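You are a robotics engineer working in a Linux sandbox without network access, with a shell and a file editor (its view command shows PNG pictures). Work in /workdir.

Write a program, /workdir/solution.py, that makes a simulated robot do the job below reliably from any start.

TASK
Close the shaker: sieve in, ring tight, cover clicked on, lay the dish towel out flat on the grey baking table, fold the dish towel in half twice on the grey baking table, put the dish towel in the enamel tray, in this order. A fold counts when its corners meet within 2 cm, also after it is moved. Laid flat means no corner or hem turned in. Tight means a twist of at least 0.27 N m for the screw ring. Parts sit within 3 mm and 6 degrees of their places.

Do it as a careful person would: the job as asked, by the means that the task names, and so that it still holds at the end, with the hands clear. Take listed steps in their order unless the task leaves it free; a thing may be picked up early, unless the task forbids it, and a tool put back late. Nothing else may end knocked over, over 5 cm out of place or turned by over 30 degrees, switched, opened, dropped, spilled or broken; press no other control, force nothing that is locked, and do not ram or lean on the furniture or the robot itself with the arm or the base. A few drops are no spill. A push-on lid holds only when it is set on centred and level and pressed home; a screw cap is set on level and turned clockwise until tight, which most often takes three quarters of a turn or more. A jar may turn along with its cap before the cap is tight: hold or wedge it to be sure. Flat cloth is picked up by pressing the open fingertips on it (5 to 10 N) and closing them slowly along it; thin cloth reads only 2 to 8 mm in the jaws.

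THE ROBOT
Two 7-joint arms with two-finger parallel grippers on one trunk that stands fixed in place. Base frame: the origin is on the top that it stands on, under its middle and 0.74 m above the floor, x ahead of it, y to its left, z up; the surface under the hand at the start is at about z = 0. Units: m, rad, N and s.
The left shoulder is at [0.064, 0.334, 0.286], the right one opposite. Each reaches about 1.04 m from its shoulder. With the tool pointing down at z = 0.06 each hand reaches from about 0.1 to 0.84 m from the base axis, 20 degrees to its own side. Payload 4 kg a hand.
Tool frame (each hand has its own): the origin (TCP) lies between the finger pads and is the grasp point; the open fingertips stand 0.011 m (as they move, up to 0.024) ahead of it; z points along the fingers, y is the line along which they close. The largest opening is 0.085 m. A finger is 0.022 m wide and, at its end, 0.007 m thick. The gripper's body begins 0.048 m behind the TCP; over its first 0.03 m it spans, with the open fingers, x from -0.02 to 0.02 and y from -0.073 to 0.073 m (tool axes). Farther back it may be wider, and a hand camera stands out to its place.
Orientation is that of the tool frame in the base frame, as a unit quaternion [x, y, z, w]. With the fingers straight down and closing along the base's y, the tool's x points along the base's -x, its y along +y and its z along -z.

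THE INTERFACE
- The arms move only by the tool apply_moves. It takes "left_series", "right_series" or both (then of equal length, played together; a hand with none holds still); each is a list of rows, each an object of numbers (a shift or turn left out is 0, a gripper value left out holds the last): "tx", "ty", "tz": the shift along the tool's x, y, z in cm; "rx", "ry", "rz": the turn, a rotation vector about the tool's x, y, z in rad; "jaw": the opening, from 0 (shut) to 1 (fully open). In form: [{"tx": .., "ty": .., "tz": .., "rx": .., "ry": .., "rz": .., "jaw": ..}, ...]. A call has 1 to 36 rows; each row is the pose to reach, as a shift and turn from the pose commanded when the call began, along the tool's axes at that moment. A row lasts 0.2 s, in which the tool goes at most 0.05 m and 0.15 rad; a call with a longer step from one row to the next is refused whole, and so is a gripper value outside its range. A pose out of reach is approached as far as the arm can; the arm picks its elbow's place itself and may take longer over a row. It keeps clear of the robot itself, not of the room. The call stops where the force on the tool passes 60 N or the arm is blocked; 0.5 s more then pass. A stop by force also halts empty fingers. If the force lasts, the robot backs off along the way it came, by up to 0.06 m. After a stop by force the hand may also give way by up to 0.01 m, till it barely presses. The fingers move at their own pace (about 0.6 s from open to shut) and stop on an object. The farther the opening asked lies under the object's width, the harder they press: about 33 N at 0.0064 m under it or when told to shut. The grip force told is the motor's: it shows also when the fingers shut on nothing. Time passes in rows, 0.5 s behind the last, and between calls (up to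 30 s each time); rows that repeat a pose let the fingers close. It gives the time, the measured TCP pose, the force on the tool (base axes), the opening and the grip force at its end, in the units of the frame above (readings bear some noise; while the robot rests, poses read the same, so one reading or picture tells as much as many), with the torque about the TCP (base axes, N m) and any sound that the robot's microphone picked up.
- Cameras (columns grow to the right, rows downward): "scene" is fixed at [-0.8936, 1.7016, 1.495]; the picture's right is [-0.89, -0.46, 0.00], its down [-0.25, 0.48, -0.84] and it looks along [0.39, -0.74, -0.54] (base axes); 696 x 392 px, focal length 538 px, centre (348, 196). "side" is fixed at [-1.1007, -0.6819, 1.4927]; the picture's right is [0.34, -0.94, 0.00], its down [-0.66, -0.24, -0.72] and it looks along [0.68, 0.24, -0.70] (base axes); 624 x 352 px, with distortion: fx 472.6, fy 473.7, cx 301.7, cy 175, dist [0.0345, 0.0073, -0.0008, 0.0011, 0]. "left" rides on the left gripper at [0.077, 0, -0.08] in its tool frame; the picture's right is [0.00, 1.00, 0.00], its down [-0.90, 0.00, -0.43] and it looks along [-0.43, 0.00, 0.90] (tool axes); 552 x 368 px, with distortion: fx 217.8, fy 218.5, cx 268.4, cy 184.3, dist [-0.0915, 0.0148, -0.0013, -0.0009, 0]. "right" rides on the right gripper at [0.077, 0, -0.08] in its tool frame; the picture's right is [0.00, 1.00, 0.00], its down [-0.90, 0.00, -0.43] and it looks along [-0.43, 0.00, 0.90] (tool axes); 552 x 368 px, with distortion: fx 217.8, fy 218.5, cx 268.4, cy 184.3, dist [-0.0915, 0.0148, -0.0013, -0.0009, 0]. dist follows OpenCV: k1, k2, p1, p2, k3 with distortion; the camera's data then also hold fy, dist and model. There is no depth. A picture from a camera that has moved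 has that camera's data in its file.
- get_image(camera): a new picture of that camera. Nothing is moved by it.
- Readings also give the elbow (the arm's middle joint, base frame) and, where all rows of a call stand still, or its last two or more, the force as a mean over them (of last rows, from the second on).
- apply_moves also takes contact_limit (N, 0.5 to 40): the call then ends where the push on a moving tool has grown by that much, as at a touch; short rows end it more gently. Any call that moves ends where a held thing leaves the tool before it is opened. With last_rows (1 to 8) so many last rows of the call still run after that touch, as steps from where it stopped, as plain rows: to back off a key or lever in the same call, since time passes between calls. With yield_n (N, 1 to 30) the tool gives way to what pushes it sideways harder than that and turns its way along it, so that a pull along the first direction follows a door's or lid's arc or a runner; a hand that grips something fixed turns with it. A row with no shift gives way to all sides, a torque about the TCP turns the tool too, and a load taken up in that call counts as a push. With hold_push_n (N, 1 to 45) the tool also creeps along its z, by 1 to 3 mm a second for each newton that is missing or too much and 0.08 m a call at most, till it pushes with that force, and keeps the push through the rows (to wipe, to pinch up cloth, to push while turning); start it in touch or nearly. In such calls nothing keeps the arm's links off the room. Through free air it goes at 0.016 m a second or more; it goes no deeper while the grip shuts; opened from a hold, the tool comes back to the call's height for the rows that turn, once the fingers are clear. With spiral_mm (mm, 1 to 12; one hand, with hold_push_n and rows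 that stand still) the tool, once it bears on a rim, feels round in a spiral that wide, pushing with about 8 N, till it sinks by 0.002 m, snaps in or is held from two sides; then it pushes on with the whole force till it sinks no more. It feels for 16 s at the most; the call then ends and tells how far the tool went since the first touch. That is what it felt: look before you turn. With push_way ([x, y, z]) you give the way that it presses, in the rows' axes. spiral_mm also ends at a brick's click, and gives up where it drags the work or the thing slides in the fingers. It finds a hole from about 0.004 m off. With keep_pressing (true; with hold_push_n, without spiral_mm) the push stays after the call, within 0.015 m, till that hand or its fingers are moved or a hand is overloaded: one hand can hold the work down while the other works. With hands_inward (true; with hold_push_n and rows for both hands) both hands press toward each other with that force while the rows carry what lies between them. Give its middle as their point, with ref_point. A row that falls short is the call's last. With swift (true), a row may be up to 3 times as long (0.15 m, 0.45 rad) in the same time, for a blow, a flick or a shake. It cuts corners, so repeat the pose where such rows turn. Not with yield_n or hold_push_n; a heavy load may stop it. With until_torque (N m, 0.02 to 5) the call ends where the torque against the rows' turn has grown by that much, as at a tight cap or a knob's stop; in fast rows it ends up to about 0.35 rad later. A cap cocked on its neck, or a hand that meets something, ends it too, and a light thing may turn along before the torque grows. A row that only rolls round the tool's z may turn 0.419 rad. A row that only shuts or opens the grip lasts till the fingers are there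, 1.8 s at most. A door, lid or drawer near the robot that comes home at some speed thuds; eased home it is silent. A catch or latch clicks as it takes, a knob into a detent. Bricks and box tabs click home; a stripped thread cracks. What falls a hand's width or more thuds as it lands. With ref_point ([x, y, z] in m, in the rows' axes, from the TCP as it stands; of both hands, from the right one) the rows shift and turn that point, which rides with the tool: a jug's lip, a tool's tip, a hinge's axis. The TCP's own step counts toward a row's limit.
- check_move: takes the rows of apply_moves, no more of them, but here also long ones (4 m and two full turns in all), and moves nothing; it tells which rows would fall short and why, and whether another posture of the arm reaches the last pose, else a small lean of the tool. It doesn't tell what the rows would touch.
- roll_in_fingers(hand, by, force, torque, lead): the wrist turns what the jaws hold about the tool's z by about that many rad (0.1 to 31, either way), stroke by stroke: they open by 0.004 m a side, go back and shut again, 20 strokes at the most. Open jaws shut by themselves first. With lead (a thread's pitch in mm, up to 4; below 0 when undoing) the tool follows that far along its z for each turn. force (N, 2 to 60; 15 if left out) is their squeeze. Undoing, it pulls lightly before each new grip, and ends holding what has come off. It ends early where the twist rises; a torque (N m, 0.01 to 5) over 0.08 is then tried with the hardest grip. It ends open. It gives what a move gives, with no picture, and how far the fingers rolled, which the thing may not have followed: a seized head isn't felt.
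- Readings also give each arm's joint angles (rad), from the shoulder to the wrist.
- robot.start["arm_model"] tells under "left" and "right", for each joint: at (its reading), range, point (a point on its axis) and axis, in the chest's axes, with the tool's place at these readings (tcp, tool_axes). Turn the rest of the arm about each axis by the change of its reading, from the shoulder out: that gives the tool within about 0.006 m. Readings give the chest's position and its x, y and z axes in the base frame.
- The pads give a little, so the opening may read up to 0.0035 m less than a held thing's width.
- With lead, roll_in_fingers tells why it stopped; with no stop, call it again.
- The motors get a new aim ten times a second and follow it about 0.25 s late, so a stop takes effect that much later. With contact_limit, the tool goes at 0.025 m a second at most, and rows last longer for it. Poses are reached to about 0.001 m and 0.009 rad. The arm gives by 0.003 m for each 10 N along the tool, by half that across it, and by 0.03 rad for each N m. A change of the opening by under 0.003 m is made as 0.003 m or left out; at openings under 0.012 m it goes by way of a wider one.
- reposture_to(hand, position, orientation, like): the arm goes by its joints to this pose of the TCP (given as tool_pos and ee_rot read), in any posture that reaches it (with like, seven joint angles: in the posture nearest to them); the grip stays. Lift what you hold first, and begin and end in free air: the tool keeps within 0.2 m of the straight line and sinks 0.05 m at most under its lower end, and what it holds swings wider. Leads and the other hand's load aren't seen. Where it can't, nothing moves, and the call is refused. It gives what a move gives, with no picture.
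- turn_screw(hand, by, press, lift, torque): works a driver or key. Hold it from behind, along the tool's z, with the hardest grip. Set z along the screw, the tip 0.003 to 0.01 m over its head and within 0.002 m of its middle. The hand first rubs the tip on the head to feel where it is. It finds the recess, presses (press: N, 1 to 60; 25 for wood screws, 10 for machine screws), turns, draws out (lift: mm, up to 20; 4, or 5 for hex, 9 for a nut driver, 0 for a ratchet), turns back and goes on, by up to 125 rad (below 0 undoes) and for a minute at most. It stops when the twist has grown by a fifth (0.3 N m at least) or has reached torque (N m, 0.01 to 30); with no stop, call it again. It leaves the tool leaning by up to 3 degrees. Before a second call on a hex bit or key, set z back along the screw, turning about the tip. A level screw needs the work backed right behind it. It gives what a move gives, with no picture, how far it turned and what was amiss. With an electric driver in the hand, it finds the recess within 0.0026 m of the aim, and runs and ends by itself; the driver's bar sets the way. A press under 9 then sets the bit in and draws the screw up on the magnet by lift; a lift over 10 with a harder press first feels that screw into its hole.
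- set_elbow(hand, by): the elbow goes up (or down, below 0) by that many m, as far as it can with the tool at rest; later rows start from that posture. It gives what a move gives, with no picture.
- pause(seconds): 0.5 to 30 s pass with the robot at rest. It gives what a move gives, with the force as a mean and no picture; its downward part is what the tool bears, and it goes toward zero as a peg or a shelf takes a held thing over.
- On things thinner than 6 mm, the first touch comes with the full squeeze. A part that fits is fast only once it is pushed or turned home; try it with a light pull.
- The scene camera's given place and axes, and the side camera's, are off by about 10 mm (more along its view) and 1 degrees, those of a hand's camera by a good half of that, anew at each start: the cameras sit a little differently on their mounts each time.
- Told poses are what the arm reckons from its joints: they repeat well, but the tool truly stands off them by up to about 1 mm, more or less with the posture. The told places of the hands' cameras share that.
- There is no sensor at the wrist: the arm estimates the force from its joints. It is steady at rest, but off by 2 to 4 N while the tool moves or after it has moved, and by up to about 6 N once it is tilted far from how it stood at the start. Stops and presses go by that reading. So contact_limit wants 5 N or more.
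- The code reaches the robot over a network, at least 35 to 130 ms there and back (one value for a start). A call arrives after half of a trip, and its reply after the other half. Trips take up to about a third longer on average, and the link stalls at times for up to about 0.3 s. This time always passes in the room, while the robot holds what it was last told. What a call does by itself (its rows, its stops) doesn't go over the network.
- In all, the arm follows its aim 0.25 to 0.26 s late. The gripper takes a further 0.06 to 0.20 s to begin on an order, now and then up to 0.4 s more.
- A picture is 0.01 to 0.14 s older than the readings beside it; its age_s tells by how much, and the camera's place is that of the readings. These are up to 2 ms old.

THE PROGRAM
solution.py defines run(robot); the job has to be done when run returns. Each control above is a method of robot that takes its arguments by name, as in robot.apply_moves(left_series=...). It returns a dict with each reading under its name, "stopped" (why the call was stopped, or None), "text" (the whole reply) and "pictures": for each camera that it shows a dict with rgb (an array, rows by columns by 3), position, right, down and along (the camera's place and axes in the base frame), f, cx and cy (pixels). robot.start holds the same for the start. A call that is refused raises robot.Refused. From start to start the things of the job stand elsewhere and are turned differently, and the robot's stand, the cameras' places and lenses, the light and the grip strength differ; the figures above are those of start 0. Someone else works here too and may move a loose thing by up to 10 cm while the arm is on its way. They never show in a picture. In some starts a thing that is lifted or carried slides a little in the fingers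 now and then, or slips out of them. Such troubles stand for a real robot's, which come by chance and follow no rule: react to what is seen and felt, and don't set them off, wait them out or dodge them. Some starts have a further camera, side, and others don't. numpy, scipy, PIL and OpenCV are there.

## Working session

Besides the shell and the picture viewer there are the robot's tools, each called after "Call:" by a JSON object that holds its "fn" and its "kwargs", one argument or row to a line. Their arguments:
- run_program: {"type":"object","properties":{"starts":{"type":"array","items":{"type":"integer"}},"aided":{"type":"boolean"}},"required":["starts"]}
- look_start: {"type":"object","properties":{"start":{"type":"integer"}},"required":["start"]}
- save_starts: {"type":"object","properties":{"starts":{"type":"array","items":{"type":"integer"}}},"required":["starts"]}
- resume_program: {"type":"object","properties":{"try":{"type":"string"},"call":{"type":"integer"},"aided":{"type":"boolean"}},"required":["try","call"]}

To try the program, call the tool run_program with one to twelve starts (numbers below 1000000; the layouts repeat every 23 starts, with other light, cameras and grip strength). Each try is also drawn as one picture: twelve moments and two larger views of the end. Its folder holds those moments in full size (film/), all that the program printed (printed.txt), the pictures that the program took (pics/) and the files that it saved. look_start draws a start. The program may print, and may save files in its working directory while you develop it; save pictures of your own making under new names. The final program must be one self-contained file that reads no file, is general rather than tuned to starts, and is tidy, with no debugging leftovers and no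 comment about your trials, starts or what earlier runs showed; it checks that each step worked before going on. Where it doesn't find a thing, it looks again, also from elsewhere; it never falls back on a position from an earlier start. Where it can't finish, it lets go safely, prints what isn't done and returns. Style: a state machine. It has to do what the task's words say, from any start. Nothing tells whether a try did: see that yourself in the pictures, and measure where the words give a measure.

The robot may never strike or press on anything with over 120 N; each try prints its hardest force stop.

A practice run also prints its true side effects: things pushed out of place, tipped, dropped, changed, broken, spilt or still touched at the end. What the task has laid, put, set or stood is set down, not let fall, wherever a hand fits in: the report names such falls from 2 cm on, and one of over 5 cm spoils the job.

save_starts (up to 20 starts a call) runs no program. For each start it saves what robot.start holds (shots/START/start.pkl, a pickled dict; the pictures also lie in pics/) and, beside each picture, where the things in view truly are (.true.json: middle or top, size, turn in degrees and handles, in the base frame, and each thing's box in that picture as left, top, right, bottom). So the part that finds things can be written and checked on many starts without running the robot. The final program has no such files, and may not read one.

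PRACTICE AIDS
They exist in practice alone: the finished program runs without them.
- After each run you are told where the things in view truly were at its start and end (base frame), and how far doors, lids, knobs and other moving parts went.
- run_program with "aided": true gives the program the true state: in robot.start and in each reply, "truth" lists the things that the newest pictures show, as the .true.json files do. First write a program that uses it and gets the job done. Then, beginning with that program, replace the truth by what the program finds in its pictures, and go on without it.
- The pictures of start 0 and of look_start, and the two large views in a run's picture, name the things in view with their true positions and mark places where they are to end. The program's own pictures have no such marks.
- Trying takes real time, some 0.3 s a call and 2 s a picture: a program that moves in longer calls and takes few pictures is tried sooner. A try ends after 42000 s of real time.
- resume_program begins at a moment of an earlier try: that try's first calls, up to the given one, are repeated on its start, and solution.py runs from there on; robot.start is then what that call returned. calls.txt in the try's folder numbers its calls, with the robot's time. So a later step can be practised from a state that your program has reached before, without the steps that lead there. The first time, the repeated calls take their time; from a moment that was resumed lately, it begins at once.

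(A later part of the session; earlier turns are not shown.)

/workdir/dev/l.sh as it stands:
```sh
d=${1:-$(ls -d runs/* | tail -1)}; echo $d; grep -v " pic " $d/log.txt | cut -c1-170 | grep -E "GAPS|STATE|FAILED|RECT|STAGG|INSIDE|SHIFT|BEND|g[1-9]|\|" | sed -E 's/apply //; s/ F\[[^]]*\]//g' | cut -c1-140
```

```bash
cd /workdir; sh dev/l.sh
```

```text
runs/137_start211
GAPS survey (334 -257 3) (324 230 1) (663 245 1) (678 -247 4) 01:487 32:492 03:344 12:339 02:600 13:594 1.0
RECT [[677, -251], [666, 242], [324, 231], [343, -259]] sides [493, 343, 490, 335] bulge 5 skew 2 blunt [5, 2, 6, 2]
STATE first fold call 3 t 180.2
7 t=189.3(10) r [0.6521, -0.2138, 0.0275] w0.0023 g35
GAPS shut (343 -266 4) (331 225 1) (670 236 1) (676 -212 4) 01:491 32:448 03:337 12:339 02:599 13:556 0.98
9 t=190.3(3) r [0.65, -0.2088, 0.0341] w0.0023 g35
GAPS lifted (343 -266 4) (331 225 1) (670 236 1) (674 -208 11) 01:491 32:444 03:336 12:339 02:599 13:552 0.97
GAPS creased (342 -265 4) (331 225 1) (670 236 1) (683 -241 2) 01:490 32:477 03:341 12:339 02:598 13:584 0.99
17 t=200.5(7) r [0.3693, -0.2206, 0.0253] w0.0020 g13
GAPS shut (375 -263 23) (326 211 1) (665 236 1) (683 -243 2) 01:477 32:479 03:309 12:339 02:577 13:577 0.96
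19 t=201.5(4) r [0.3735, -0.2191, 0.0389] w0.0020 g13
GAPS lifted (372 -263 37) (326 211 1) (665 236 1) (683 -243 2) 01:477 32:479 03:313 12:339 02:579 13:577 0.96
GAPS creased (350 -271 11) (326 211 1) (665 236 1) (683 -243 2) 01:482 32:479 03:334 12:339 02:596 13:577 0.97
27 t=211.5(8) l [0.6274, 0.208, 0.0279] w0.0032 g18 r [0.3616, 0.2034, 0.0316] w0.0020 g36
GAPS shut (338 -263 1) (344 216 1) (638 223 14) (682 -244 1) 01:479 32:469 03:344 12:294 02:571 13:570 0.95
30 t=212.6(4) l [0.6252, 0.2045, 0.0347] w0.0017 g35 r [0.3608, 0.1959, 0.0322] w0.0020 g36
GAPS lifted (338 -263 1) (343 209 1) (634 219 22) (682 -244 1) 01:472 32:465 03:344 12:291 02:566 13:565 0.94
33 t=214.8(13) l [0.6233, 0.2638, 0.0385] w0.0017 g36 r [0.3574, 0.252, 0.0359] w0.0020 g36
GAPS drawn (348 -221 1) (336 262 1) (633 279 25) (690 -188 1) 01:483 32:471 03:343 12:298 02:576 13:572 0.96
35 t=219.4(29) l [0.6322, -0.14, 0.0568] w0.0017 g36 r [0.3675, -0.1474, 0.0584] w0.0020 g35
SHIFT [13, -1, 0] corner [691, -191, 0]
GAPS hover (348 -221 1) (345 -137 22) (640 -112 35) (690 -188 1) 01:86 32:97 03:343 12:296 02:313 13:349 0.53
37 t=221.2(11) l [0.6466, -0.1614, 0.0309] w0.0017 g36 r [0.3832, -0.1698, 0.0333] w0.0020 g36
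GAPS landed (360 -230 1) (362 -152 4) (649 -142 28) (693 -188 1) 01:78 32:69 03:335 12:288 02:303 13:332 0.51
GAPS open (355 -231 1) (363 -177 35) (664 -134 24) (692 -202 1) 01:64 32:77 03:338 12:304 02:324 13:331 0.51
GAPS stroked (349 -230 1) (356 -201 23) (676 -204 21) (691 -217 1) 01:37 32:28 03:342 12:320 02:328 13:336 0.51
48 t=234.9(2) r [0.6728, -0.1888, 0.0373] w0.0000 g26
BEND {'right': 0.0}
GAPS dressed (349 -230 1) (356 -201 23) (676 -204 21) (691 -217 1) 01:37 32:28 03:342 12:320 02:328 13:336 0.51
55 t=247.2(14) r [0.3583, -0.191, 0.036] w0.0017 g35
BEND {'right': 0.0017}
56 t=251.5(26) r [0.3607, -0.1885, 0.0479] w0.0012 g36
GAPS dressed (348 -230 1) (350 -209 11) (676 -204 21) (691 -217 1) 01:23 32:28 03:343 12:326 02:329 13:341 0.51
STATE inspect half call 59 t 254.0
GAPS survey (348 -230 1) (350 -209 11) (676 -204 21) (691 -217 1) 01:23 32:28 03:343 12:326 02:329 13:341 0.51
RECT [[354, -227], [690, -220], [687, 22], [340, 13]] sides [336, 242, 347, 240] bulge 5 skew -4 blunt [2, 3, 1, 3]
STATE second fold call 62 t 256.5
66 t=267.5(23) l [0.3697, -0.0236, 0.0263] w0.0032 g11 r [0.3857, -0.1953, 0.0261] w0.0084 g21
GAPS shut (389 -229 18) (383 -205 18) (672 -205 21) (687 -217 1) 01:24 32:27 03:298 12:289 02:284 13:304 0.47
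69 t=268.6(6) l [0.3748, -0.0222, 0.0384] w0.0029 g11 r [0.3914, -0.1955, 0.0384] w0.0081 g18
GAPS lifted (401 -227 21) (388 -205 31) (672 -205 21) (687 -217 1) 01:27 32:27 03:286 12:284 02:271 13:300 0.46
72 t=271.1(14) l [0.3041, -0.0265, 0.0406] w0.0029 g11 r [0.3212, -0.2006, 0.0411] w0.0081 g19
GAPS drawn (325 -234 28) (318 -210 33) (621 -192 17) (637 -201 1) 01:25 32:24 03:314 12:303 02:299 13:320 0.48
74 t=274.4(23) l [0.5756, -0.0172, 0.0583] w0.0029 g11 r [0.5727, -0.1913, 0.058] w0.0081 g19
SHIFT [13, 12, 0] corner [637, -210, 0]
GAPS hover (575 -226 43) (568 -200 51) (622 -193 16) (637 -201 1) 01:28 32:22 03:78 12:64 02:63 13:85 0.25
FAILED second fold the left hand would come too near the furniture
76 t=275.4(6) l [0.5762, -0.0174, 0.0906] w0.0029 g11 r [0.5729, -0.191, 0.0911] w0.0081 g18
77 t=277.0(13) l [0.472, -0.018, 0.0908] w0.0029 g12 r [0.4681, -0.1912, 0.0905] w0.0081 g19
78 t=278.1(10) l [0.472, -0.0181, 0.0397] w0.0029 g11 r [0.4688, -0.1913, 0.0393] w0.0081 g19
STATE inspect half call 80 t 280.5
GAPS survey (447 -226 1) (430 -201 6) (623 -195 15) (638 -202 1) 01:30 32:21 03:192 12:193 02:179 13:208 0.29
RECT [[636, -206], [620, 35], [445, 19], [435, -229]] sides [242, 175, 248, 202] bulge 7 skew -21 blunt [3, 1, 15, 17]
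GAPS survey (447 -226 1) (430 -201 6) (623 -195 15) (638 -202 1) 01:30 32:21 03:192 12:193 02:179 13:208 0.29
RECT [[636, -204], [619, 36], [446, 20], [436, -228]] sides [240, 174, 248, 202] bulge 8 skew -23 blunt [1, 1, 15, 18]
FAILED inspect half the corners do not meet
STATE inspect call 88 t 291.0
```

```bash
cd /workdir; wc -l src/*.py; cat dev/t.py; cat src/f_towel.py
```

```text
   279 src/a_base.py
   160 src/b_view.py
   189 src/c_parts.py
   443 src/d_shaker.py
   252 src/e_sight.py
   573 src/f_towel.py
   205 src/z_main.py
  2101 total
def run(robot):
    job=restore(robot,'119_start211')
    job.stop=('take out','inspect','untangle')
    job.until=330
    gap=job.folding.corner_gap
    job.folding.corner_gap=lambda *a: min(gap(*a),0.01)
    job.inspect()
    job.run('first fold')


# ---------------------------------------------------------------- handling the towel

EMPTY = 0.0006                  # jaws that read less hold nothing
THINNEST = 0.0013               # jaws that read less have only nipped the hem
FOUR_LAYERS = 0.0026            # the least that they read with the towel doubled twice
BLUNTEST = 0.0095               # a corner that lacks more of a right angle is turned in
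TALLEST = 0.009                 # a corner that stands up higher is bent back


def touching(point, axes, width, clearance, out):
    """Where the TCP stands when the pads are just over a point near an edge of the cloth; `out` leads off the cloth.

    A pitched hand touches with one corner of each pad, which has to be on the cloth as well as the pad's middle.
    """
    raised = axes[:, 0] * np.clip(0.11 * axes[2, 0], -0.011, 0.011)
    share = np.clip(0.5 - 0.7 * unit(raised) @ out, 0, 1)
    return point + Z * clearance - axes[:, 2] * tip_ahead(width) + raised * (share, share, 1)


def holding(point, axes, width=None):
    """The pose in which the shut fingertips are at a point."""
    return to(point - axes[:, 2] * tip_ahead(0), axes, width)


def leaning(way, angle):
    """The turn that leans a hand's wrist toward a level direction."""
    return turned(np.cross(Z, way) * angle)


def trailing(depth, run):
    """Steps (along, up) that lay hanging cloth down such that its hem is drawn along from the first touch."""
    lying = np.array([length for length in (1e-4, 0.012, 0.03, 0.06, 0.1, 0.15, 0.2) if length < 0.7 * depth])
    pull, hanging = 0.4 * lying, depth - lying
    drawn = (run - depth) * 0.8 * np.minimum(0.3 + lying / 0.02, 1)
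    return [*zip(drawn + lying + pull * np.arcsinh(hanging / pull), np.hypot(hanging, pull) - pull), (run, 0.013)]


def outward(corners):
    """The ways in which the corners of a polygon point."""
    sides = unit(np.roll(corners, -1, axis=0) - corners)
    return unit(np.roll(sides, 1, axis=0) - sides)


def inward_ways(corners, index):
    """The ways from a rectangle's corner along its short side and along its long one."""
    sides = corners[[index - 1, (index + 1) % 4]] - corners[index]
    return unit(sides[np.argsort(norm(sides))])


def off_wall(position):
    """The nearest place in which a hand can turn freely."""
    return np.minimum(position, (0.6, 1, 1))


def off_shoulder(hand, point):
    """The turn that leans a hand far enough from its shoulder to reach down to a point close by it."""
    away = (point - SHOULDER[hand]) * [1, 1, 0]
    return leaning(unit(away), np.clip((0.29 - norm(away)) / 0.3, 0, 0.5))


def yaw_of(axes):
    return heading(axes[:, 1]) - PI / 2


def wrist_roll(hand, position, yaw):
    """About how far the last joint of a hand that points down is from the middle of its range."""
    return wrapped(yaw - PI - heading(position - SHOULDER[hand]))


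def pinch_axes(hand, point, way, turn=0.0):
    """A hand's axes for a pinch that closes along `way` as nearly as reach allows and can then make that turn."""
    offset, pitch = np.mgrid[-1.5:1.51:0.05, -0.6:0.61:0.025].reshape(2, -1)
    easy = heading(point - SHOULDER[hand]) + PI + 0.4 * SIDE[hand] - turn / 2
    yaw = easy + wrapped(heading(way) + PI / 2 + offset - easy, PI)
    wrist = norm((point - SHOULDER[hand])[:2] + 0.31 * (np.sin(pitch) * [np.cos(yaw), np.sin(yaw)]).T)
    centres, radii = hand_spheres(-Z * tip_ahead(0), np.eye(3), 0.04)
    wallward = -np.c_[np.cos(yaw) * np.cos(pitch), np.sin(yaw), np.cos(yaw) * np.sin(pitch)]
    body = point[0] + (wallward @ centres.T + radii - 0.07 * centres[:, 2])[:, -10:].max(axis=1)
    trouble = np.abs(wrist - np.clip(wrist, 0.275, 0.7)) + np.maximum(body + 0.016 - WALL_X, 0)
    best = np.argmin(offset ** 2 + pitch ** 2 + 100 * trouble)
    return down(yaw[best], pitch[best])


def corner_keys(spots):
    """Given a point and the way out at a corner for each hand: key poses by the fingertips' inset and height."""
    axes = {h: pinch_axes(h, *spots[h]) for h in spots}

    def key(inset, height, lean=0.0, width=None):
        tilted = {h: leaning(out, lean) @ axes[h] for h, (_, out) in spots.items()}
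        return {h: to(touching(point - out * inset, tilted[h], 0, height, out), tilted[h], width)
                for h, (point, out) in spots.items()}

    return key


class Towel:
    """What all work on the towel shares: looking at it, pinching it up and letting it go."""

    MIDDLE = vec(0.48, 0, 0)    # of the free part of the table in front of both arms
    SURVEY = {h: to((0.49, 0.18 * SIDE[h], 0.28), inward(h, 0), OPEN) for h in HANDS}
    ASIDE = {h: to((0.47, 0.45 * SIDE[h], 0.25), inward(h, 0.6), OPEN) for h in HANDS}

    def __init__(self, arms, eyes, board, red_things):
        self.arms, self.eyes, self.board = arms, eyes, board
        self.red_things = red_things    # outlines of what must not be taken for the towel

    def take_posture(self):
        self.arms.go({h: to(at_height(self.arms.place(h), 0.28), width=OPEN) for h in HANDS})
        for hand in sorted(HANDS, key=lambda h: SIDE[h] * self.arms.place(h)[1]):   # the one more in the way goes first
            self.arms.reposture(hand, *self.SURVEY[hand][:2])

    def approach(self, key):
        """Move empty hands through free air; each wrist turns away from the wall, and the way that it can go."""
        arms, keys = self.arms, [{}, {}, {}]
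        for hand, (goal, axes, width) in key.items():
            start, now = arms.place(hand), arms.axes(hand)
            turn = (wrist_roll(hand, goal, yaw_of(axes)) - wrist_roll(hand, start, yaw_of(now))
                    + heading(goal - SHOULDER[hand]) - heading(start - SHOULDER[hand]))
            if start[0] > 0.6:
                keys[0][hand] = to(off_wall(start))
            if abs(turn) > 2.8:
                keys[1][hand] = to(off_wall(at_height((start + goal) / 2, max(start[2], goal[2]))),
                                   down(yaw_of(now) + turn / 2), width)
            keys[2][hand] = to(off_wall(goal), axes, width)
        for part in keys + [key] * any(goal[0] > 0.6 for goal, _, _ in key.values()):
            if part:
                arms.leave(part)

    def outline(self, *hands, centre=MIDDLE, reach=(0.25, 0.38), height=0.002):
        outline = Outline(Plan([self.eyes.look(h) for h in hands], centre, reach, self.red_things, height))
        draw(self.arms, outline)  # DEV
        return outline

    def survey(self, height=0.002):
        """Look down on the working area with both cameras; a flipped wrist or a drifted elbow is set right."""
        with contextlib.suppress(Failed):
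            self.approach(self.SURVEY)
        for hand, (position, axes, _) in self.SURVEY.items():
            joints = self.arms.reading[hand + '_joint angles']
            if joints[5] < 0 or abs(joints[2]) > 1.1 or norm(self.arms.place(hand) - position) > 0.01:
                self.arms.reposture(hand, position, axes)
        return self.outline(*HANDS, height=height)

    def find(self):
        """Points of the towel, wherever it lies."""
        stations = [('right', (0.36, -0.22, 0.24), down(1.1 * PI)), *[(h, *self.SURVEY[h][:2]) for h in HANDS],
                    ('right', (0.42, -0.6, 0.28), down(0.8 * PI, 0.1)), ('left', (0.38, 0.3, 0.28), down(PI))]
        for hand, position, axes in stations:
            points = red_patch(self.eyes.look_from(hand, vec(*position), axes), self.red_things)
            if points is not None:
                return points
        raise Failed('the towel was not found')

    def clear(self, tip):
        """Whether the fingers have room round a tip."""
        return self.board.beyond(tip.place)[0] > 0.04 and tip.place[0] < WALL_X - 0.03

    def tip(self, hand):
        """Where a shut hand's fingertips are."""
        return self.arms.place(hand) + self.arms.axes(hand)[:, 2] * tip_ahead(0)

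    def holds(self, hand):
        return EMPTY < self.arms.width(hand) < 0.02

    def check_hold(self, *hands):
        for hand in hands:
            if not self.holds(hand):
                raise Failed(f'the {hand} hand does not hold the towel')

    def pinch(self, spots, width, push=7, clearance=0.004, step=0.0, anchored=False):
        """Pinch the cloth up from the table; spots gives a point, the hand's axes and the way out for each hand.

        Where the outer finger stands beside the cloth, the hand tilts so that it is lower by `step`.
        If anchored, the inner finger stays where it is, and so does the cloth behind it.
        """
        arms, widths = self.arms, [width] * 3 + list(np.arange(width - 0.01, 0.012, -0.01)) + [0]

        def tilted(hand, opening):
            _, axes, out = spots[hand]
            return leaning(out, math.asin(step / (max(opening, 0.016) + 0.004))) @ axes

        def pose(hand, opening):
            shift = (tilted(hand, width) - tilted(hand, opening))[:, 2] * 0.02 - anchored * spots[hand][2] * (width - opening) / 2
            return goals[hand] + shift, tilted(hand, opening), opening

        goals = {h: touching(spots[h][0], tilted(h, width), width, clearance, spots[h][2]) for h in spots}
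        self.approach({h: to(goals[h] + Z * 0.06, tilted(h, width), width) for h in spots})
        arms.leave({h: to(goals[h]) for h in spots})
        rows = {h + '_series': arms.series(h, [pose(h, w) for w in widths]) for h in spots}
        arms.call('apply_moves', **rows, hold_push_n=push)
        snap(self.eyes, 'shut', list(spots))  # DEV

    def release(self, *hands, width=0.04):
        """Open these hands where they are and lift them off the cloth."""
        self.arms.leave({**{h: to(width=width) for h in hands}, 'rows': 2})
        self.arms.leave({h: to(self.arms.place(h) + Z * 0.06) for h in hands})

    def check_layers(self, thinnest, thickest):
        """Let go again unless the jaws' openings show the right number of layers; thinnest is given for each hand."""
        for hand, least in thinnest.items():
            width = self.arms.width(hand)
            if not least < width < thickest:
                self.release(*thinnest, width=0.05)
                raise Failed(f'the {hand} fingers did not get the right layers ({1000 * width:.1f} mm)')

    def bend_back(self, spots, thickest, width=0.055):
        """Grip standing tips over these spots and bend them the other way by peeling them back; tells whether there were any.

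        A tip that reads thicker than is given for its hand is gripped double. It would be creased anew, and is let go.
        """
        arms, key = self.arms, corner_keys(spots)
        arms.leave(key(0, 0.003, width=width))
        arms.leave({**key(0, 0.003, width=0), 'rows': 3})
        held = [h for h in spots if self.holds(h) and arms.width(h) < thickest[h]]
        say('BEND', {h: arms.width(h) for h in spots})  # DEV
        if held:
            key = corner_keys({h: spots[h] for h in held})
            with contextlib.suppress(Parted):
                arms.go(key(0.005, 0.02), key(0.04, 0.04, 0.15), key(0.075, 0.02, 0.3), key(0.08, 0.005, 0.3), {'rows': 2},
                        key(0.05, 0.035), key(0.004, 0.014), step=0.02)
        self.release(*spots, width=0.035)
        return bool(held)

    def let_go(self):
        """Lay down in the working area what the hands still hold, and open them."""
        arms, held = self.arms, [h for h in HANDS if self.holds(h)]
        arms.leave({h: to(at_height(arms.place(h), max(arms.place(h)[2], 0.09)), None, 0 if h in held else 0.04) for h in HANDS})
        if len(held) == 1:
            self.approach({OTHER[held[0]]: self.ASIDE[OTHER[held[0]]]})
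            arms.travel(held[0], vec(0.47, 0.28 * SIDE[held[0]], 0.12), inward(held[0], 0))
        if held:
            shift = X * (0.47 - np.mean([arms.place(h)[0] for h in held]))
            arms.leave({h: to(at_height(arms.place(h) + shift, 0.09)) for h in held})
            arms.leave({h: to(at_height(arms.place(h), 0.04)) for h in held})
            self.release(*held)


class Spreading(Towel):
    """Untangles the towel and lays it out flat, with its long sides across in front of the robot."""

    NEAR, FAR = 0.28, 0.7       # between which the towel is laid
    last_held = ()              # where the fingers let it go; the same grip again would keep the same pleats

    def pinch_tips(self, tips, turns, inset=0.012, width=0.046):
        """Pinch up tips of the towel, such that the hands can make these turns afterwards."""
        points = {h: tip.place - tip.out * inset for h, tip in tips.items()}
        self.pinch({h: (points[h], pinch_axes(h, points[h], tip.out, turns[h]), tip.out) for h, tip in tips.items()},
                   width, step=0.0012)
        self.arms.leave({h: to(self.arms.place(h) + Z * 0.025) for h in tips})

    def take(self, hand, tip):
        """Grip the towel at a tip, or farther in if the hand stays empty."""
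        for inset, width in ((0.011, 0.042), (0.022, 0.07)):
            self.pinch_tips({hand: tip}, {hand: 0}, inset, width)
            if THINNEST < self.arms.width(hand) < 0.012:
                return
            self.release(hand)
        raise Failed('the towel could not be pinched up')

    def take_first(self):
        """Grip the towel by the tip that sticks out farthest; tells with which hand."""
        points = self.find()
        centre = np.median(points, axis=0)
        hand = 'left' if centre[1] > 0.05 else 'right'
        end = points[np.argmax(norm(points - centre) - 2 * np.maximum(0.2 - points[:, 0], 0))]
        axes = pinch_axes(hand, end, np.cross(Z, end - SHOULDER[hand]))
        self.approach({hand: holding(at_height(end, 0.13), axes, OPEN), OTHER[hand]: self.ASIDE[OTHER[hand]]})
        outline = self.outline(hand, centre=end, reach=(0.2, 0.2))
        tips = [tip for tip in outline.tips() if norm(tip.place - end) < 0.07 and self.clear(tip)]
        if not tips:
            raise Failed('the towel shows no tip')
        tip = max(tips, key=lambda tip: norm(tip.place - centre) - 0.1 * tip.angle)
        say('first', hand, end, tip.place, tip.out, tip.angle)  # DEV
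        self.take(hand, tip)
        return hand

    def drag(self, hand):
        """Let the towel hang from one hand and draw it out across the table; gives its outline."""
        arms, other = self.arms, OTHER[hand]

        def pose(y, z, pitch):
            return {hand: to((0.47, SIDE[hand] * y, z), inward(hand, pitch), 0)}

        self.approach({other: self.ASIDE[other]})
        arms.go({hand: to(off_wall(at_height(arms.place(hand), 0.15)), width=0)})
< truncated lines 305-353 >
...0.7), (-0.15, 0.2 + 0.4 * z, 0.35 + 1.1 * z)))
            return {h: holding(vec(x, SIDE[h] * (half + aside), z), lean @ leaning(Y * SIDE[h], 0.5) @ upright[h], width)
                    for h in HANDS}

        arms.go({h: to(off_wall(at_height(arms.place(h), 0.1))) for h in HANDS}, both(0.2, 0.28), both(0.08, 0.37), both(0, 0.37), soft=3)
        self.check_hold(*HANDS)
        arms.go(both(0, 0.37, widest - half), step=0.003, contact_limit=6)
        half = (self.tip('left') - self.tip('right'))[1] / 2 - 0.003
        snap(self.eyes, 'taut', ['left'])  # DEV
        run = depth + 0.04
        arms.go(both(0, depth + 0.015), *[both(*step) for step in trailing(depth, run)], soft=3)
        self.check_hold(*HANDS)
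        self.last_held = [self.tip(h) for h in HANDS]
        snap(self.eyes, 'laid')  # DEV
        arms.go({**both(run, 0.016, 0, 0.03), 'rows': 2})
        arms.leave(both(run, 0.07, 0.02, None))

    def in_place(self, corners):
        """Whether the towel lies such that both hands can work on it."""
        return (unit(corners[1] - corners[0])[1] > 0.97 and abs(corners[:, 1].mean()) < 0.06
                and self.NEAR < corners[:, 0].min() and corners[:, 0].max() < self.FAR - 0.007)

    def square_up(self, corners):
        """Take the skew out of the weave: press on the ends of the shorter diagonal and draw them apart."""
        arms, (left, right) = self.arms, corners[[1, 3] if skew(corners) > 0 else [2, 0]]
        key = corner_keys({'left': (left, unit(left - right)), 'right': (right, unit(right - left))})
        pulls = np.clip(np.arange(-3, 8) / 5, 0, 1) * (0.0032 + 0.36 * abs(skew(corners)))
        self.approach(key(0.05, 0.05, width=0))
        arms.leave(key(0.05, 0.003))
        arms.call('apply_moves', hold_push_n=14, **{h + '_series': arms.series(h, [key(0.05 - pull, 0.003)[h] for pull in pulls]) for h in HANDS})
        arms.leave({h: to(arms.place(h) + Z * 0.05) for h in HANDS})

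    def size_up(self, spots):
        """Look at corners from over the towel and from straight above: a tip that stands up shifts between the views."""
        key, sights = corner_keys(spots), {h: [] for h in spots}
        for move, inset in ((self.approach, 0.125), (self.arms.leave, 0.008)):
            move(key(inset, 0.04, width=0.06))
            for hand, (corner, out) in spots.items():
                view = self.eyes.look(hand)
                ahead, aside = cloth_near(view, corner, out, self.red_things)
                reach, blunt = ahead.max(), apex(ahead, aside)[0] - ahead.max()
                sights[hand].append((reach, blunt, (corner + out * reach - view.place) @ out / view.place[2]))
        found = {}
        for hand, (corner, out) in spots.items():
            (reach, own_reach), (_, blunt), slants = np.transpose(sights[hand])
            height = (reach - own_reach) / (slants[0] - slants[1])
            found[hand] = Corner(corner + out * own_reach, height, blunt, max(blunt, -own_reach - 0.004))
            say('CORNER', hand, mm(corner[:2]), 'reach', mm([reach, own_reach]), 'lack', round(blunt * 1000, 1), 'height', mm(height), 'true', nearest_corner(self.arms, corner, out))  # DEV
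        return found

    def wipe(self, hand, spot, missing):
        """Wipe a corner outward, which opens it if it lies turned over on top, and press it down."""
        key, start = corner_keys({hand: spot}), 0.045 + 2 * min(missing, 0.06)
        say('WIPE', hand)  # DEV
        self.approach(key(start, 0.05, width=0))
        for step in (key(start, 0.0045), {**key(0.008, 0.004), 'rows': 6}, {**key(0.008, -0.001), 'rows': 2}, key(0.008, 0.05)):
            self.arms.leave(step)

    def smooth(self, spots, missing, most):
        """Work on two corners, one for each hand, while they stand too tall or lack more than `most`, and get better."""
        seen, flaw, wiped = {}, dict.fromkeys(spots, 1.0), set()
        to_wipe = {h: missing[h] for h in spots if missing[h] > 0.025}
        while spots:
            for hand, lack in to_wipe.items():
                self.wipe(hand, spots[hand], lack)
                wiped.add(hand)
            seen.update(self.size_up(spots))
            flawed = {h: seen[h] for h in spots if seen[h].lack > most or seen[h].height > TALLEST}
            before, flaw = flaw, {h: c.lack + c.height for h, c in flawed.items()}
            to_bend = {h: c for h, c in flawed.items()
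                       if c.lack < 0.03 and (c.blunt > most or c.height > 0.005) and flaw[h] < before[h] - 0.003}
            to_wipe = {h: c.lack for h, c in flawed.items()
                       if h not in {*to_bend, *wiped} and c.lack > most and (c.blunt < most or c.height > 0.004)}
            if to_bend:
                slight = {h: c.blunt < BLUNTEST for h, c in to_bend.items()}
                self.bend_back({h: (c.tip - spots[h][1] * np.clip(c.height, 0.004, 0.005 if slight[h] else 0.02), spots[h][1])
                                for h, c in to_bend.items()}, {h: 0.00155 if slight[h] else 0.00175 for h in to_bend})
            spots = {h: spots[h] for h in {**to_bend, **to_wipe}}
        return seen


class Folding(Towel):
    """Folds the towel by carrying one edge over onto the opposite one, and draws it into the tray."""

    DEPTH = 0.035               # how much of the cloth's edge the jaws take in
    OVER_TRAY = [to(position, down(yaw * PI), OPEN)
                 for position, yaw in (((0.2, -0.63, 0.31), 0.8), ((0.36, -0.6, 0.33), 1), ((0.2, -0.74, 0.3), 0.6))]
    pale = None                 # whether the hems that end up on top show a pale stripe

    def scoop(self, edges, layers, thinnest):
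        """Turn up edges of the cloth between the jaws; edges gives a point, the hand's axes and the way out for each hand."""
        arms, width = self.arms, self.DEPTH + 0.013
        spots = {h: (point + out * (width / 2 - self.DEPTH), axes, out) for h, (point, axes, out) in edges.items()}
        self.pinch(spots, width, 8, 0.003 + 0.0012 * layers, step=0.0011 * layers - 0.0003, anchored=True)
        arms.leave({h: holding(at_height(self.tip(h) - out * 0.003, 0.018), axes, 0) for h, (_, axes, out) in edges.items()})
        snap(self.eyes, 'lifted', list(edges))  # DEV
        self.check_layers(dict.fromkeys(edges, thinnest), 0.011 + 0.002 * layers)

    def fold(self, edge, goal, sighted, insets, grips, draw, layers, thinnest):
        """Carry an edge over onto another; each is given by its corners for the left hand and the right one.

        The hands hold it `insets` from these corners; grips are their axes for an edge along x. They first draw the towel
        back, and aim anew at the corner that the `sighted` hand looks down on. The rear fingers stroke the edge out.
        """
        arms, lines, index = self.arms, [unit(left - right) for left, right in (edge, goal)], HANDS.index(sighted)
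        way, yaws = unit((goal - edge).sum(axis=0)), [heading(line) for line in lines]
        self.scoop({h: (corner - lines[0] * SIDE[h] * inset, turned(Z * yaws[0]) @ grip, -way)
                    for h, corner, inset, grip in zip(HANDS, edge, insets, grips)}, layers, thinnest)
        spans, corner = vec(*[(self.tip(h) - edge[index]) @ lines[0] for h in HANDS])[:, None], goal[index] - way * draw
        starts, ends = edge[index] + spans * lines[0] + way * (self.DEPTH - draw), corner + spans * lines[1] - way * self.DEPTH
        radius, low = norm(ends - starts).mean() / 2, 0.002 + 0.004 * layers

        def both(share, z, lean, ahead=0.0, width=0):
            turn = leaning(way, lean) @ turned(Z * np.interp(share, (0, 1), yaws))
            return {h: holding(at_height(start + (end - start) * share + way * ahead, z), turn @ grip, width)
                    for h, start, end, grip in zip(HANDS, starts, ends, grips)}

        arms.go(both(0, 0.016, 0), step=0.012)
        snap(self.eyes, 'drawn', ['right'])  # DEV
        arc = (0.15, 0.44), (0.35, 0.74), (0.55, 0.81), (0.775, 0.66), (0.89, 0.38)
        arms.go(*[both(u, rise * radius, 0) for u, rise in arc], both(1, 0.035, 0.1, -0.02), soft=3)
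        out = unit(way + lines[1] * SIDE[sighted])
        shift = apex(*cloth_near(self.eyes.look(sighted), corner, out, self.red_things)) @ [out, np.cross(Z, out)]
        say('SHIFT', mm(shift), 'corner', mm(corner + shift))  # DEV
        gaps(arms, 'hover')  # DEV
        ends += shift
        arms.go(both(1, low + 0.003, 0.2), step=0.015)
        self.check_hold(*HANDS)
        snap(self.eyes, 'landed')  # DEV
        arms.leave({**both(1, low + 0.008, 0.15, 0.008, 0.04), 'rows': 3})
        snap(self.eyes, 'open', ['right'])  # DEV
        arms.leave(both(1, low + 0.012, 0, 0.03, None), both(1, 0.08, 0, 0.03, None), step=0.02)
        snap(self.eyes, 'stroked', ['right'])  # DEV
        return [(place - way * draw + shift, unit(way + lines[1] * SIDE[h])) for h, place in zip(HANDS, goal)]

    def dress(self, point, out, layers):
        """Feel for an edge of so many layers that stands up over this point, and bend it back."""
        spots = {'right': (point, out)}
        self.approach({**corner_keys(spots)(0, 0.05, width=0.055), 'left': self.SURVEY['left']})
        self.bend_back(spots, {'right': 0.0007 + 0.0012 * layers})
        snap(self.eyes, 'dressed', ['right'])  # DEV

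    @staticmethod
    def near_grip(corner):
        """The axes for an edge along x with which the right hand gets at the near hem by this corner."""
        return down(0, np.interp(norm((corner - SHOULDER['right'])[:2]), (0.2, 0.26), (0.3, 0)))

    @staticmethod
    def tow_grip(corners):
        """The edge at which the right hand takes the corner at the far right; it keeps off the wall."""
        index = np.argmax(corners @ (1, -1, 0))
        across, along = inward_ways(corners, index)
        return corners[index] + across * 0.028, down(heading(across), np.interp(corners[index, 0], (0.64, 0.69), (0, 0.5))), -along

    def crease(self, corners):
        """Raise a ridge where the lowest layer is to be gripped later; lying flat, it would slide off under the others."""
        across, along = inward_ways(corners, 3)
        near = corners[3] + along * 0.035, turned(Z * heading(along)) @ self.near_grip(corners[3]), -across
        for edge in (self.tow_grip(corners), near):
            self.scoop({'right': edge}, 1, EMPTY)
            self.release('right')
            snap(self.eyes, 'creased', ['right'])  # DEV

    def first_fold(self, outline, corners):
        """The left hem goes onto the right one."""
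        self.pale = outline.pale_hems(corners)
        self.crease(corners)
        draw = max(0.01, -0.19 - corners[0, 1])         # the left hand reaches no farther to the right
        grips = down(PI, np.interp(corners[:, 0].max(), (0.56, 0.695), (0, 0.45))), down(PI)
        for corner, out in self.fold(corners[[1, 2]], corners[[0, 3]], 'left', (0.04, 0.035), grips, draw, 1, EMPTY):
            self.dress(corner - out * 0.015 + Z * 0.009, out, 1)

    def second_fold(self, corners):
        """The near hems go onto the far ones; the four corners end up on the right."""
        near, far = (pair[np.argsort(-pair[:, 1])] for pair in corners[np.argsort(corners[:, 0])].reshape(2, 2, 3))
        draw = max(0.005, far[:, 0].max() - 0.63)       # the hands need room at the wall
        grips, way = [self.near_grip(near[1] - X * draw)] * 2, unit((far - near).sum(axis=0))
        _, (corner, _) = self.fold(near, far, 'right', (0.035, 0.035), grips, draw, 2, FOUR_LAYERS)
        self.dress(corner - way * 0.015 + np.cross(Z, way) * 0.03 + Z * 0.01, way, 2)

    def corner_gap(self, hand, corners, index):
        """How far apart the towel's own corners lie at this corner of the twice folded towel, as seen from close above."""
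        corner, out, ways = corners[index], outward(corners)[index], inward_ways(corners, index)
        axes = off_shoulder(hand, corner - out * 0.077) @ down(heading(out) + PI)
        before = to(self.arms.place(hand), self.arms.axes(hand))
        self.approach({hand: to(corner + Z * 0.144 - axes @ (0.077, 0, -0.08), axes, OPEN)})
        view = self.eyes.look(hand)
        self.approach({hand: before})
        tips = np.array([top_corner(view, corner + (ways.sum(axis=0) + Z) * 0.008, ways, self.pale),
                         *outer_corners(view, corner + Z * 0.004, out, self.red_things)])[:, :2]
        say('STAGGER', hand, mm(norm(tips[:, None] - tips).max()), mm(tips), mm(corner), np.round(ways, 3).tolist())  # DEV
        return norm(tips[:, None] - tips).max()

    def find_tray(self):
        views = []
        for station in self.OVER_TRAY:
            self.approach({**self.SURVEY, 'right': station})
            views.append(self.eyes.look('right'))
            try:
                return Tray(views)
            except Failed:
                pass
        raise Failed('the tray was not found')

    @staticmethod
    def tow_path(tip, ahead, tray):
        """The way for the towing fingers, from a curve for the point 0.2 m behind them that the towel turns about."""
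        trail = tray.axes @ turned(Z * np.interp(heading(tray.axes[:, 0]), (-0.2, 0), (0.86, 0.75)))[:, 0]
        ends = at_height(tip - ahead * 0.2, 0), tray.centre - tray.axes @ (0.062, 0.06, 0) + trail * 0.2
        curve, shares = CubicHermiteSpline((0, 1), ends, (ahead * 0.72, trail * -0.48)), np.linspace(0.06, 1, 14)
        return curve(shares) + 0.2 * unit(curve(shares, 1)), unit(curve(shares, 1))

    def put_away(self, corners, tray):
        """Grip the four corners, so that they cannot part, and tow the towel over the table into the tray."""
        arms, edge = self.arms, self.tow_grip(corners)
        ahead = unit(edge[0] - corners.mean(axis=0))
        self.scoop({'right': edge}, 4, FOUR_LAYERS)
        points, ways = self.tow_path(self.tip('right'), ahead, tray)
        keys = []
        for point, way in zip(points, ways):
            height = min(np.interp(tray.beyond(point), (0.03, 0.16), (0.09, 0.022)), 0.04 + 0.7 * norm(point - points[-1]))
            axes = turned(Z * (heading(way) - heading(ahead))) @ edge[1]
            keys.append(holding(at_height(point, height), off_shoulder('right', point) @ axes, 0))
        arms.move('right', *keys, to(keys[-1][0] - Z * 0.024), soft=3)
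        self.check_hold('right')
        snap(self.eyes, 'towed', ['right'])  # DEV
        self.release('right', width=0.04)

    def see_in_tray(self, tray):
        """The towel's outline in the tray, and whether all of it lies inside the rim."""
        self.approach({'right': self.OVER_TRAY[0]})
        view = self.eyes.look('right')
        with contextlib.suppress(Failed):
            tray = Tray([view])
        over_rim, lying = (Outline(Plan([view], tray.centre, (0.26, 0.26), height=height)) for height in (Tray.RIM, 0.012))
        draw(self.arms, lying)  # DEV
        say('INSIDE', tray.beyond(over_rim.points).max())  # DEV
        return lying, tray.beyond(over_rim.points).max() < 0.012
```

```bash
cd /workdir; cat src/z_main.py
```

```text
# ---------------------------------------------------------------- the state machine

State = collections.namedtuple('State', 'action step visits on_failure')
TIME_LIMIT = 2200               # after so many seconds the towel is not laid out any more
TROUBLE = (Failed, ValueError, IndexError, cv2.error)   # the others come of a picture that lacks what was expected


class Job:
    """Each state does one thing and names the next. A failure leads, by way of free hands, to the state's fallback."""

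    STEPS = ('sieve in', 'ring tight', 'cover clicked on', 'towel laid flat', 'first fold', 'second fold', 'towel in the tray')

    def __init__(self, robot):
        self.arms = Arms(robot)
        self.eyes = Eyes(self.arms)
        self.shaker = Shaker(self.arms, self.eyes)
        self.spreading = self.folding = None
        self.outline = self.corners = self.hem = self.tray = None   # what was last seen
        self.flaws = None                                           # which corners could not be smoothed
        self.spreads = self.pulls = 0                               # since the towel was last folded
        self.visits = collections.Counter()
        self.states = {
            'look round': State(self.look_round, 0, 3, 'look round'),
            'sieve': State(self.sieve, 0, 7, 'sieve'),
            'ring': State(self.ring, 1, 7, 'ring'),
            'cover': State(self.cover, 2, 7, 'cover'),
            'turn to towel': State(self.turn_to_towel, 3, 3, 'turn to towel'),
            'untangle': State(self.untangle, 3, 20, 'inspect'),
            'inspect': State(self.inspect, 3, 120, 'untangle'),
            'spread': State(self.spread, 3, 32, 'inspect'),
            'inspect corners': State(self.inspect_corners, 3, 80, 'inspect'),
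            'smooth': State(self.smooth, 3, 32, 'inspect'),
            'square up': State(self.square_up, 3, 32, 'inspect'),
            'first fold': State(self.first_fold, 4, 12, 'inspect half'),
            'inspect half': State(self.inspect_half, 4, 24, 'inspect'),
            'second fold': State(self.second_fold, 5, 16, 'inspect half'),
            'find tray': State(self.find_tray, 6, 16, 'find tray'),
            'inspect quarter': State(self.inspect_quarter, 5, 16, 'inspect'),
            'put away': State(self.put_away, 6, 10, 'find tray'),
            'inspect tray': State(self.inspect_tray, 6, 10, 'take out'),
            'take out': State(self.take_out, 3, 10, 'inspect'),
        }

    def run(self, name='look round'):
        while name != 'done':
            state = self.states[name]
            self.visits[name] += 1
            say('STATE', name, 'call', self.arms.calls, 't', self.arms.reading['time'])  # DEV
            if name in getattr(self, 'stop', ()) or self.arms.reading['time'] > getattr(self, 'until', 1e9) + 110 * (state.step > 3 and name != 'first fold'): return  # DEV
            too_late = state.step <= self.STEPS.index('towel laid flat') and self.arms.reading['time'] > TIME_LIMIT
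            if too_late or self.visits[name] > state.visits:
                return print('Not done:', ', '.join(self.STEPS[state.step:]))
            try:
                name = state.action()
            except TROUBLE as trouble:
                print(f"{name}, at {self.arms.reading['time']:.0f} s: {trouble}")
                say('FAILED', name, trouble)  # DEV
                self.free_hands()
                name = state.on_failure
        print('Done:', ', '.join(self.STEPS))

    def free_hands(self):
        for _ in range(3):
            try:
                return self.spreading.let_go() if self.spreading else self.shaker.recover()
            except Failed as trouble:
                print(f'letting go: {trouble}')
                say('FAILED letting go', trouble)  # DEV

    # -- the shaker

    def look_round(self):
        self.shaker.prepare()
        return 'sieve'

    def sieve(self):
        self.shaker.put_sieve_in()
        return 'ring'

    def ring(self):
        self.shaker.screw_ring_on()
        return 'cover'

    def cover(self):
        self.shaker.click_cover_on()
        ring = RING.solid(self.shaker.can + Z * RING.seat, Z)
        self.spreading, self.folding = (kind(self.arms, self.eyes, self.shaker.board, [ring]) for kind in (Spreading, Folding))
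        return 'turn to towel'

    # -- laying the towel flat

    def turn_to_towel(self):
        self.spreading.take_posture()
        return 'untangle'

    def untangle(self):
        self.flaws = None
        self.spreading.untangle(filter(self.spreading.clear, self.outline.tips()) if self.outline else ())
        return 'inspect'

    def inspect(self):
        self.outline = None
        self.outline = self.spreading.survey()
        self.corners = self.outline.rectangle(LONG, SHORT, 0.025, stretch=(0.06, 0.28))
        if self.corners is not None and self.spreading.in_place(self.corners):
            return 'inspect corners'
        self.hem = self.outline.long_hem(self.spreading.clear, self.spreading.last_held)
        return 'spread' if self.hem else 'untangle'

    def inspect_corners(self):
        """Corners are smoothed where they lie; spreading the towel anew turns up what is tucked under."""
        if self.flaws is None:
            return 'smooth'
        if not self.flaws.any():
            if abs(skew(self.corners)) > 0.003 + 0.001 * self.pulls:
                return 'square up'
            if self.outline.rectangle(LONG, SHORT, 0.017, stretch=(0.03, 0.16)) is not None:
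                return 'first fold'
        missing = self.outline.bluntness(self.corners)
        tips = [Tip(corner - out * gap, out, PI / 2) for corner, out, gap in zip(self.corners, outward(self.corners), missing)]
        lacks = missing + self.flaws
        self.hem = tips[:2] if lacks[:2].sum() < lacks[2:].sum() else tips[2:]
        return 'spread'

    def patience(self):
        """The longer the work takes, the more is let pass."""
        return 0.001 * max(0, self.spreads - 5)

    def spread(self):
        self.flaws, self.spreads = None, self.spreads + 1
        self.spreading.spread(self.hem, self.outline.centre)
        return 'inspect'

    def smooth(self):
        spots, missing = list(zip(self.corners, outward(self.corners))), self.outline.bluntness(self.corners)
        flaws, most = np.zeros(4, bool), BLUNTEST + self.patience()
        for hem in ({'left': 1, 'right': 0}, {'left': 2, 'right': 3}):
            seen = self.spreading.smooth(*({h: values[i] for h, i in hem.items()} for values in (spots, missing)), most)
            for hand, index in hem.items():
                flaws[index] = seen[hand].lack > most
        self.flaws = flaws
        return 'inspect'

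    def square_up(self):
        self.pulls += 1
        self.spreading.square_up(self.corners)
        return 'inspect'

    # -- folding it and putting it away

    def first_fold(self):
        self.flaws, self.spreads, self.pulls = None, 0, 0
        self.folding.first_fold(self.outline, self.outline.corners((0.012, 0.07)))
        return 'inspect half'

    def see_packet(self, long, short, height):
        for _ in range(2):
            self.outline = self.folding.survey(height)
            self.corners = self.outline.rectangle(long, short, 0.019)
            if self.corners is not None:
                return
        raise Failed('the corners do not meet')

    def inspect_half(self):
        self.see_packet(SHORT + 0.004, LONG / 2 - 0.01, 0.004)
        return 'second fold'

    def second_fold(self):
        self.folding.second_fold(self.outline.corners((0.012, 0.07)))
        return 'find tray'

    def find_tray(self):
        self.tray = self.folding.find_tray()
        return 'inspect quarter'

    def inspect_quarter(self):
        self.see_packet(LONG / 2, SHORT / 2, 0.008)
        gap = self.folding.corner_gap('right', self.corners, np.argmax(self.corners @ (1, -1, 0)))
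        if gap > 0.018:
            raise Failed(f'the corners lie {1000 * gap:.0f} mm apart')
        return 'put away'

    def put_away(self):
        self.folding.put_away(self.corners, self.tray)
        return 'inspect tray'

    def inspect_tray(self):
        self.outline, inside = self.folding.see_in_tray(self.tray)
        corners = self.outline.rectangle(LONG / 2, SHORT / 2, 0.028)
        if not inside or corners is None:
            raise Failed('the towel does not lie folded inside the tray')
        gap = self.folding.corner_gap('right', corners, np.argmin(corners @ self.tray.axes @ (1, 1, 0)))
        if gap > 0.018:
            raise Failed(f'the corners lie {1000 * gap:.0f} mm apart')
        return 'done'

    def take_out(self):
        self.spreading.untangle([Tip(self.outline.centre + Z * 0.005, X, 0)])
        return 'inspect'


def run(robot):
    Job(robot).run()
```

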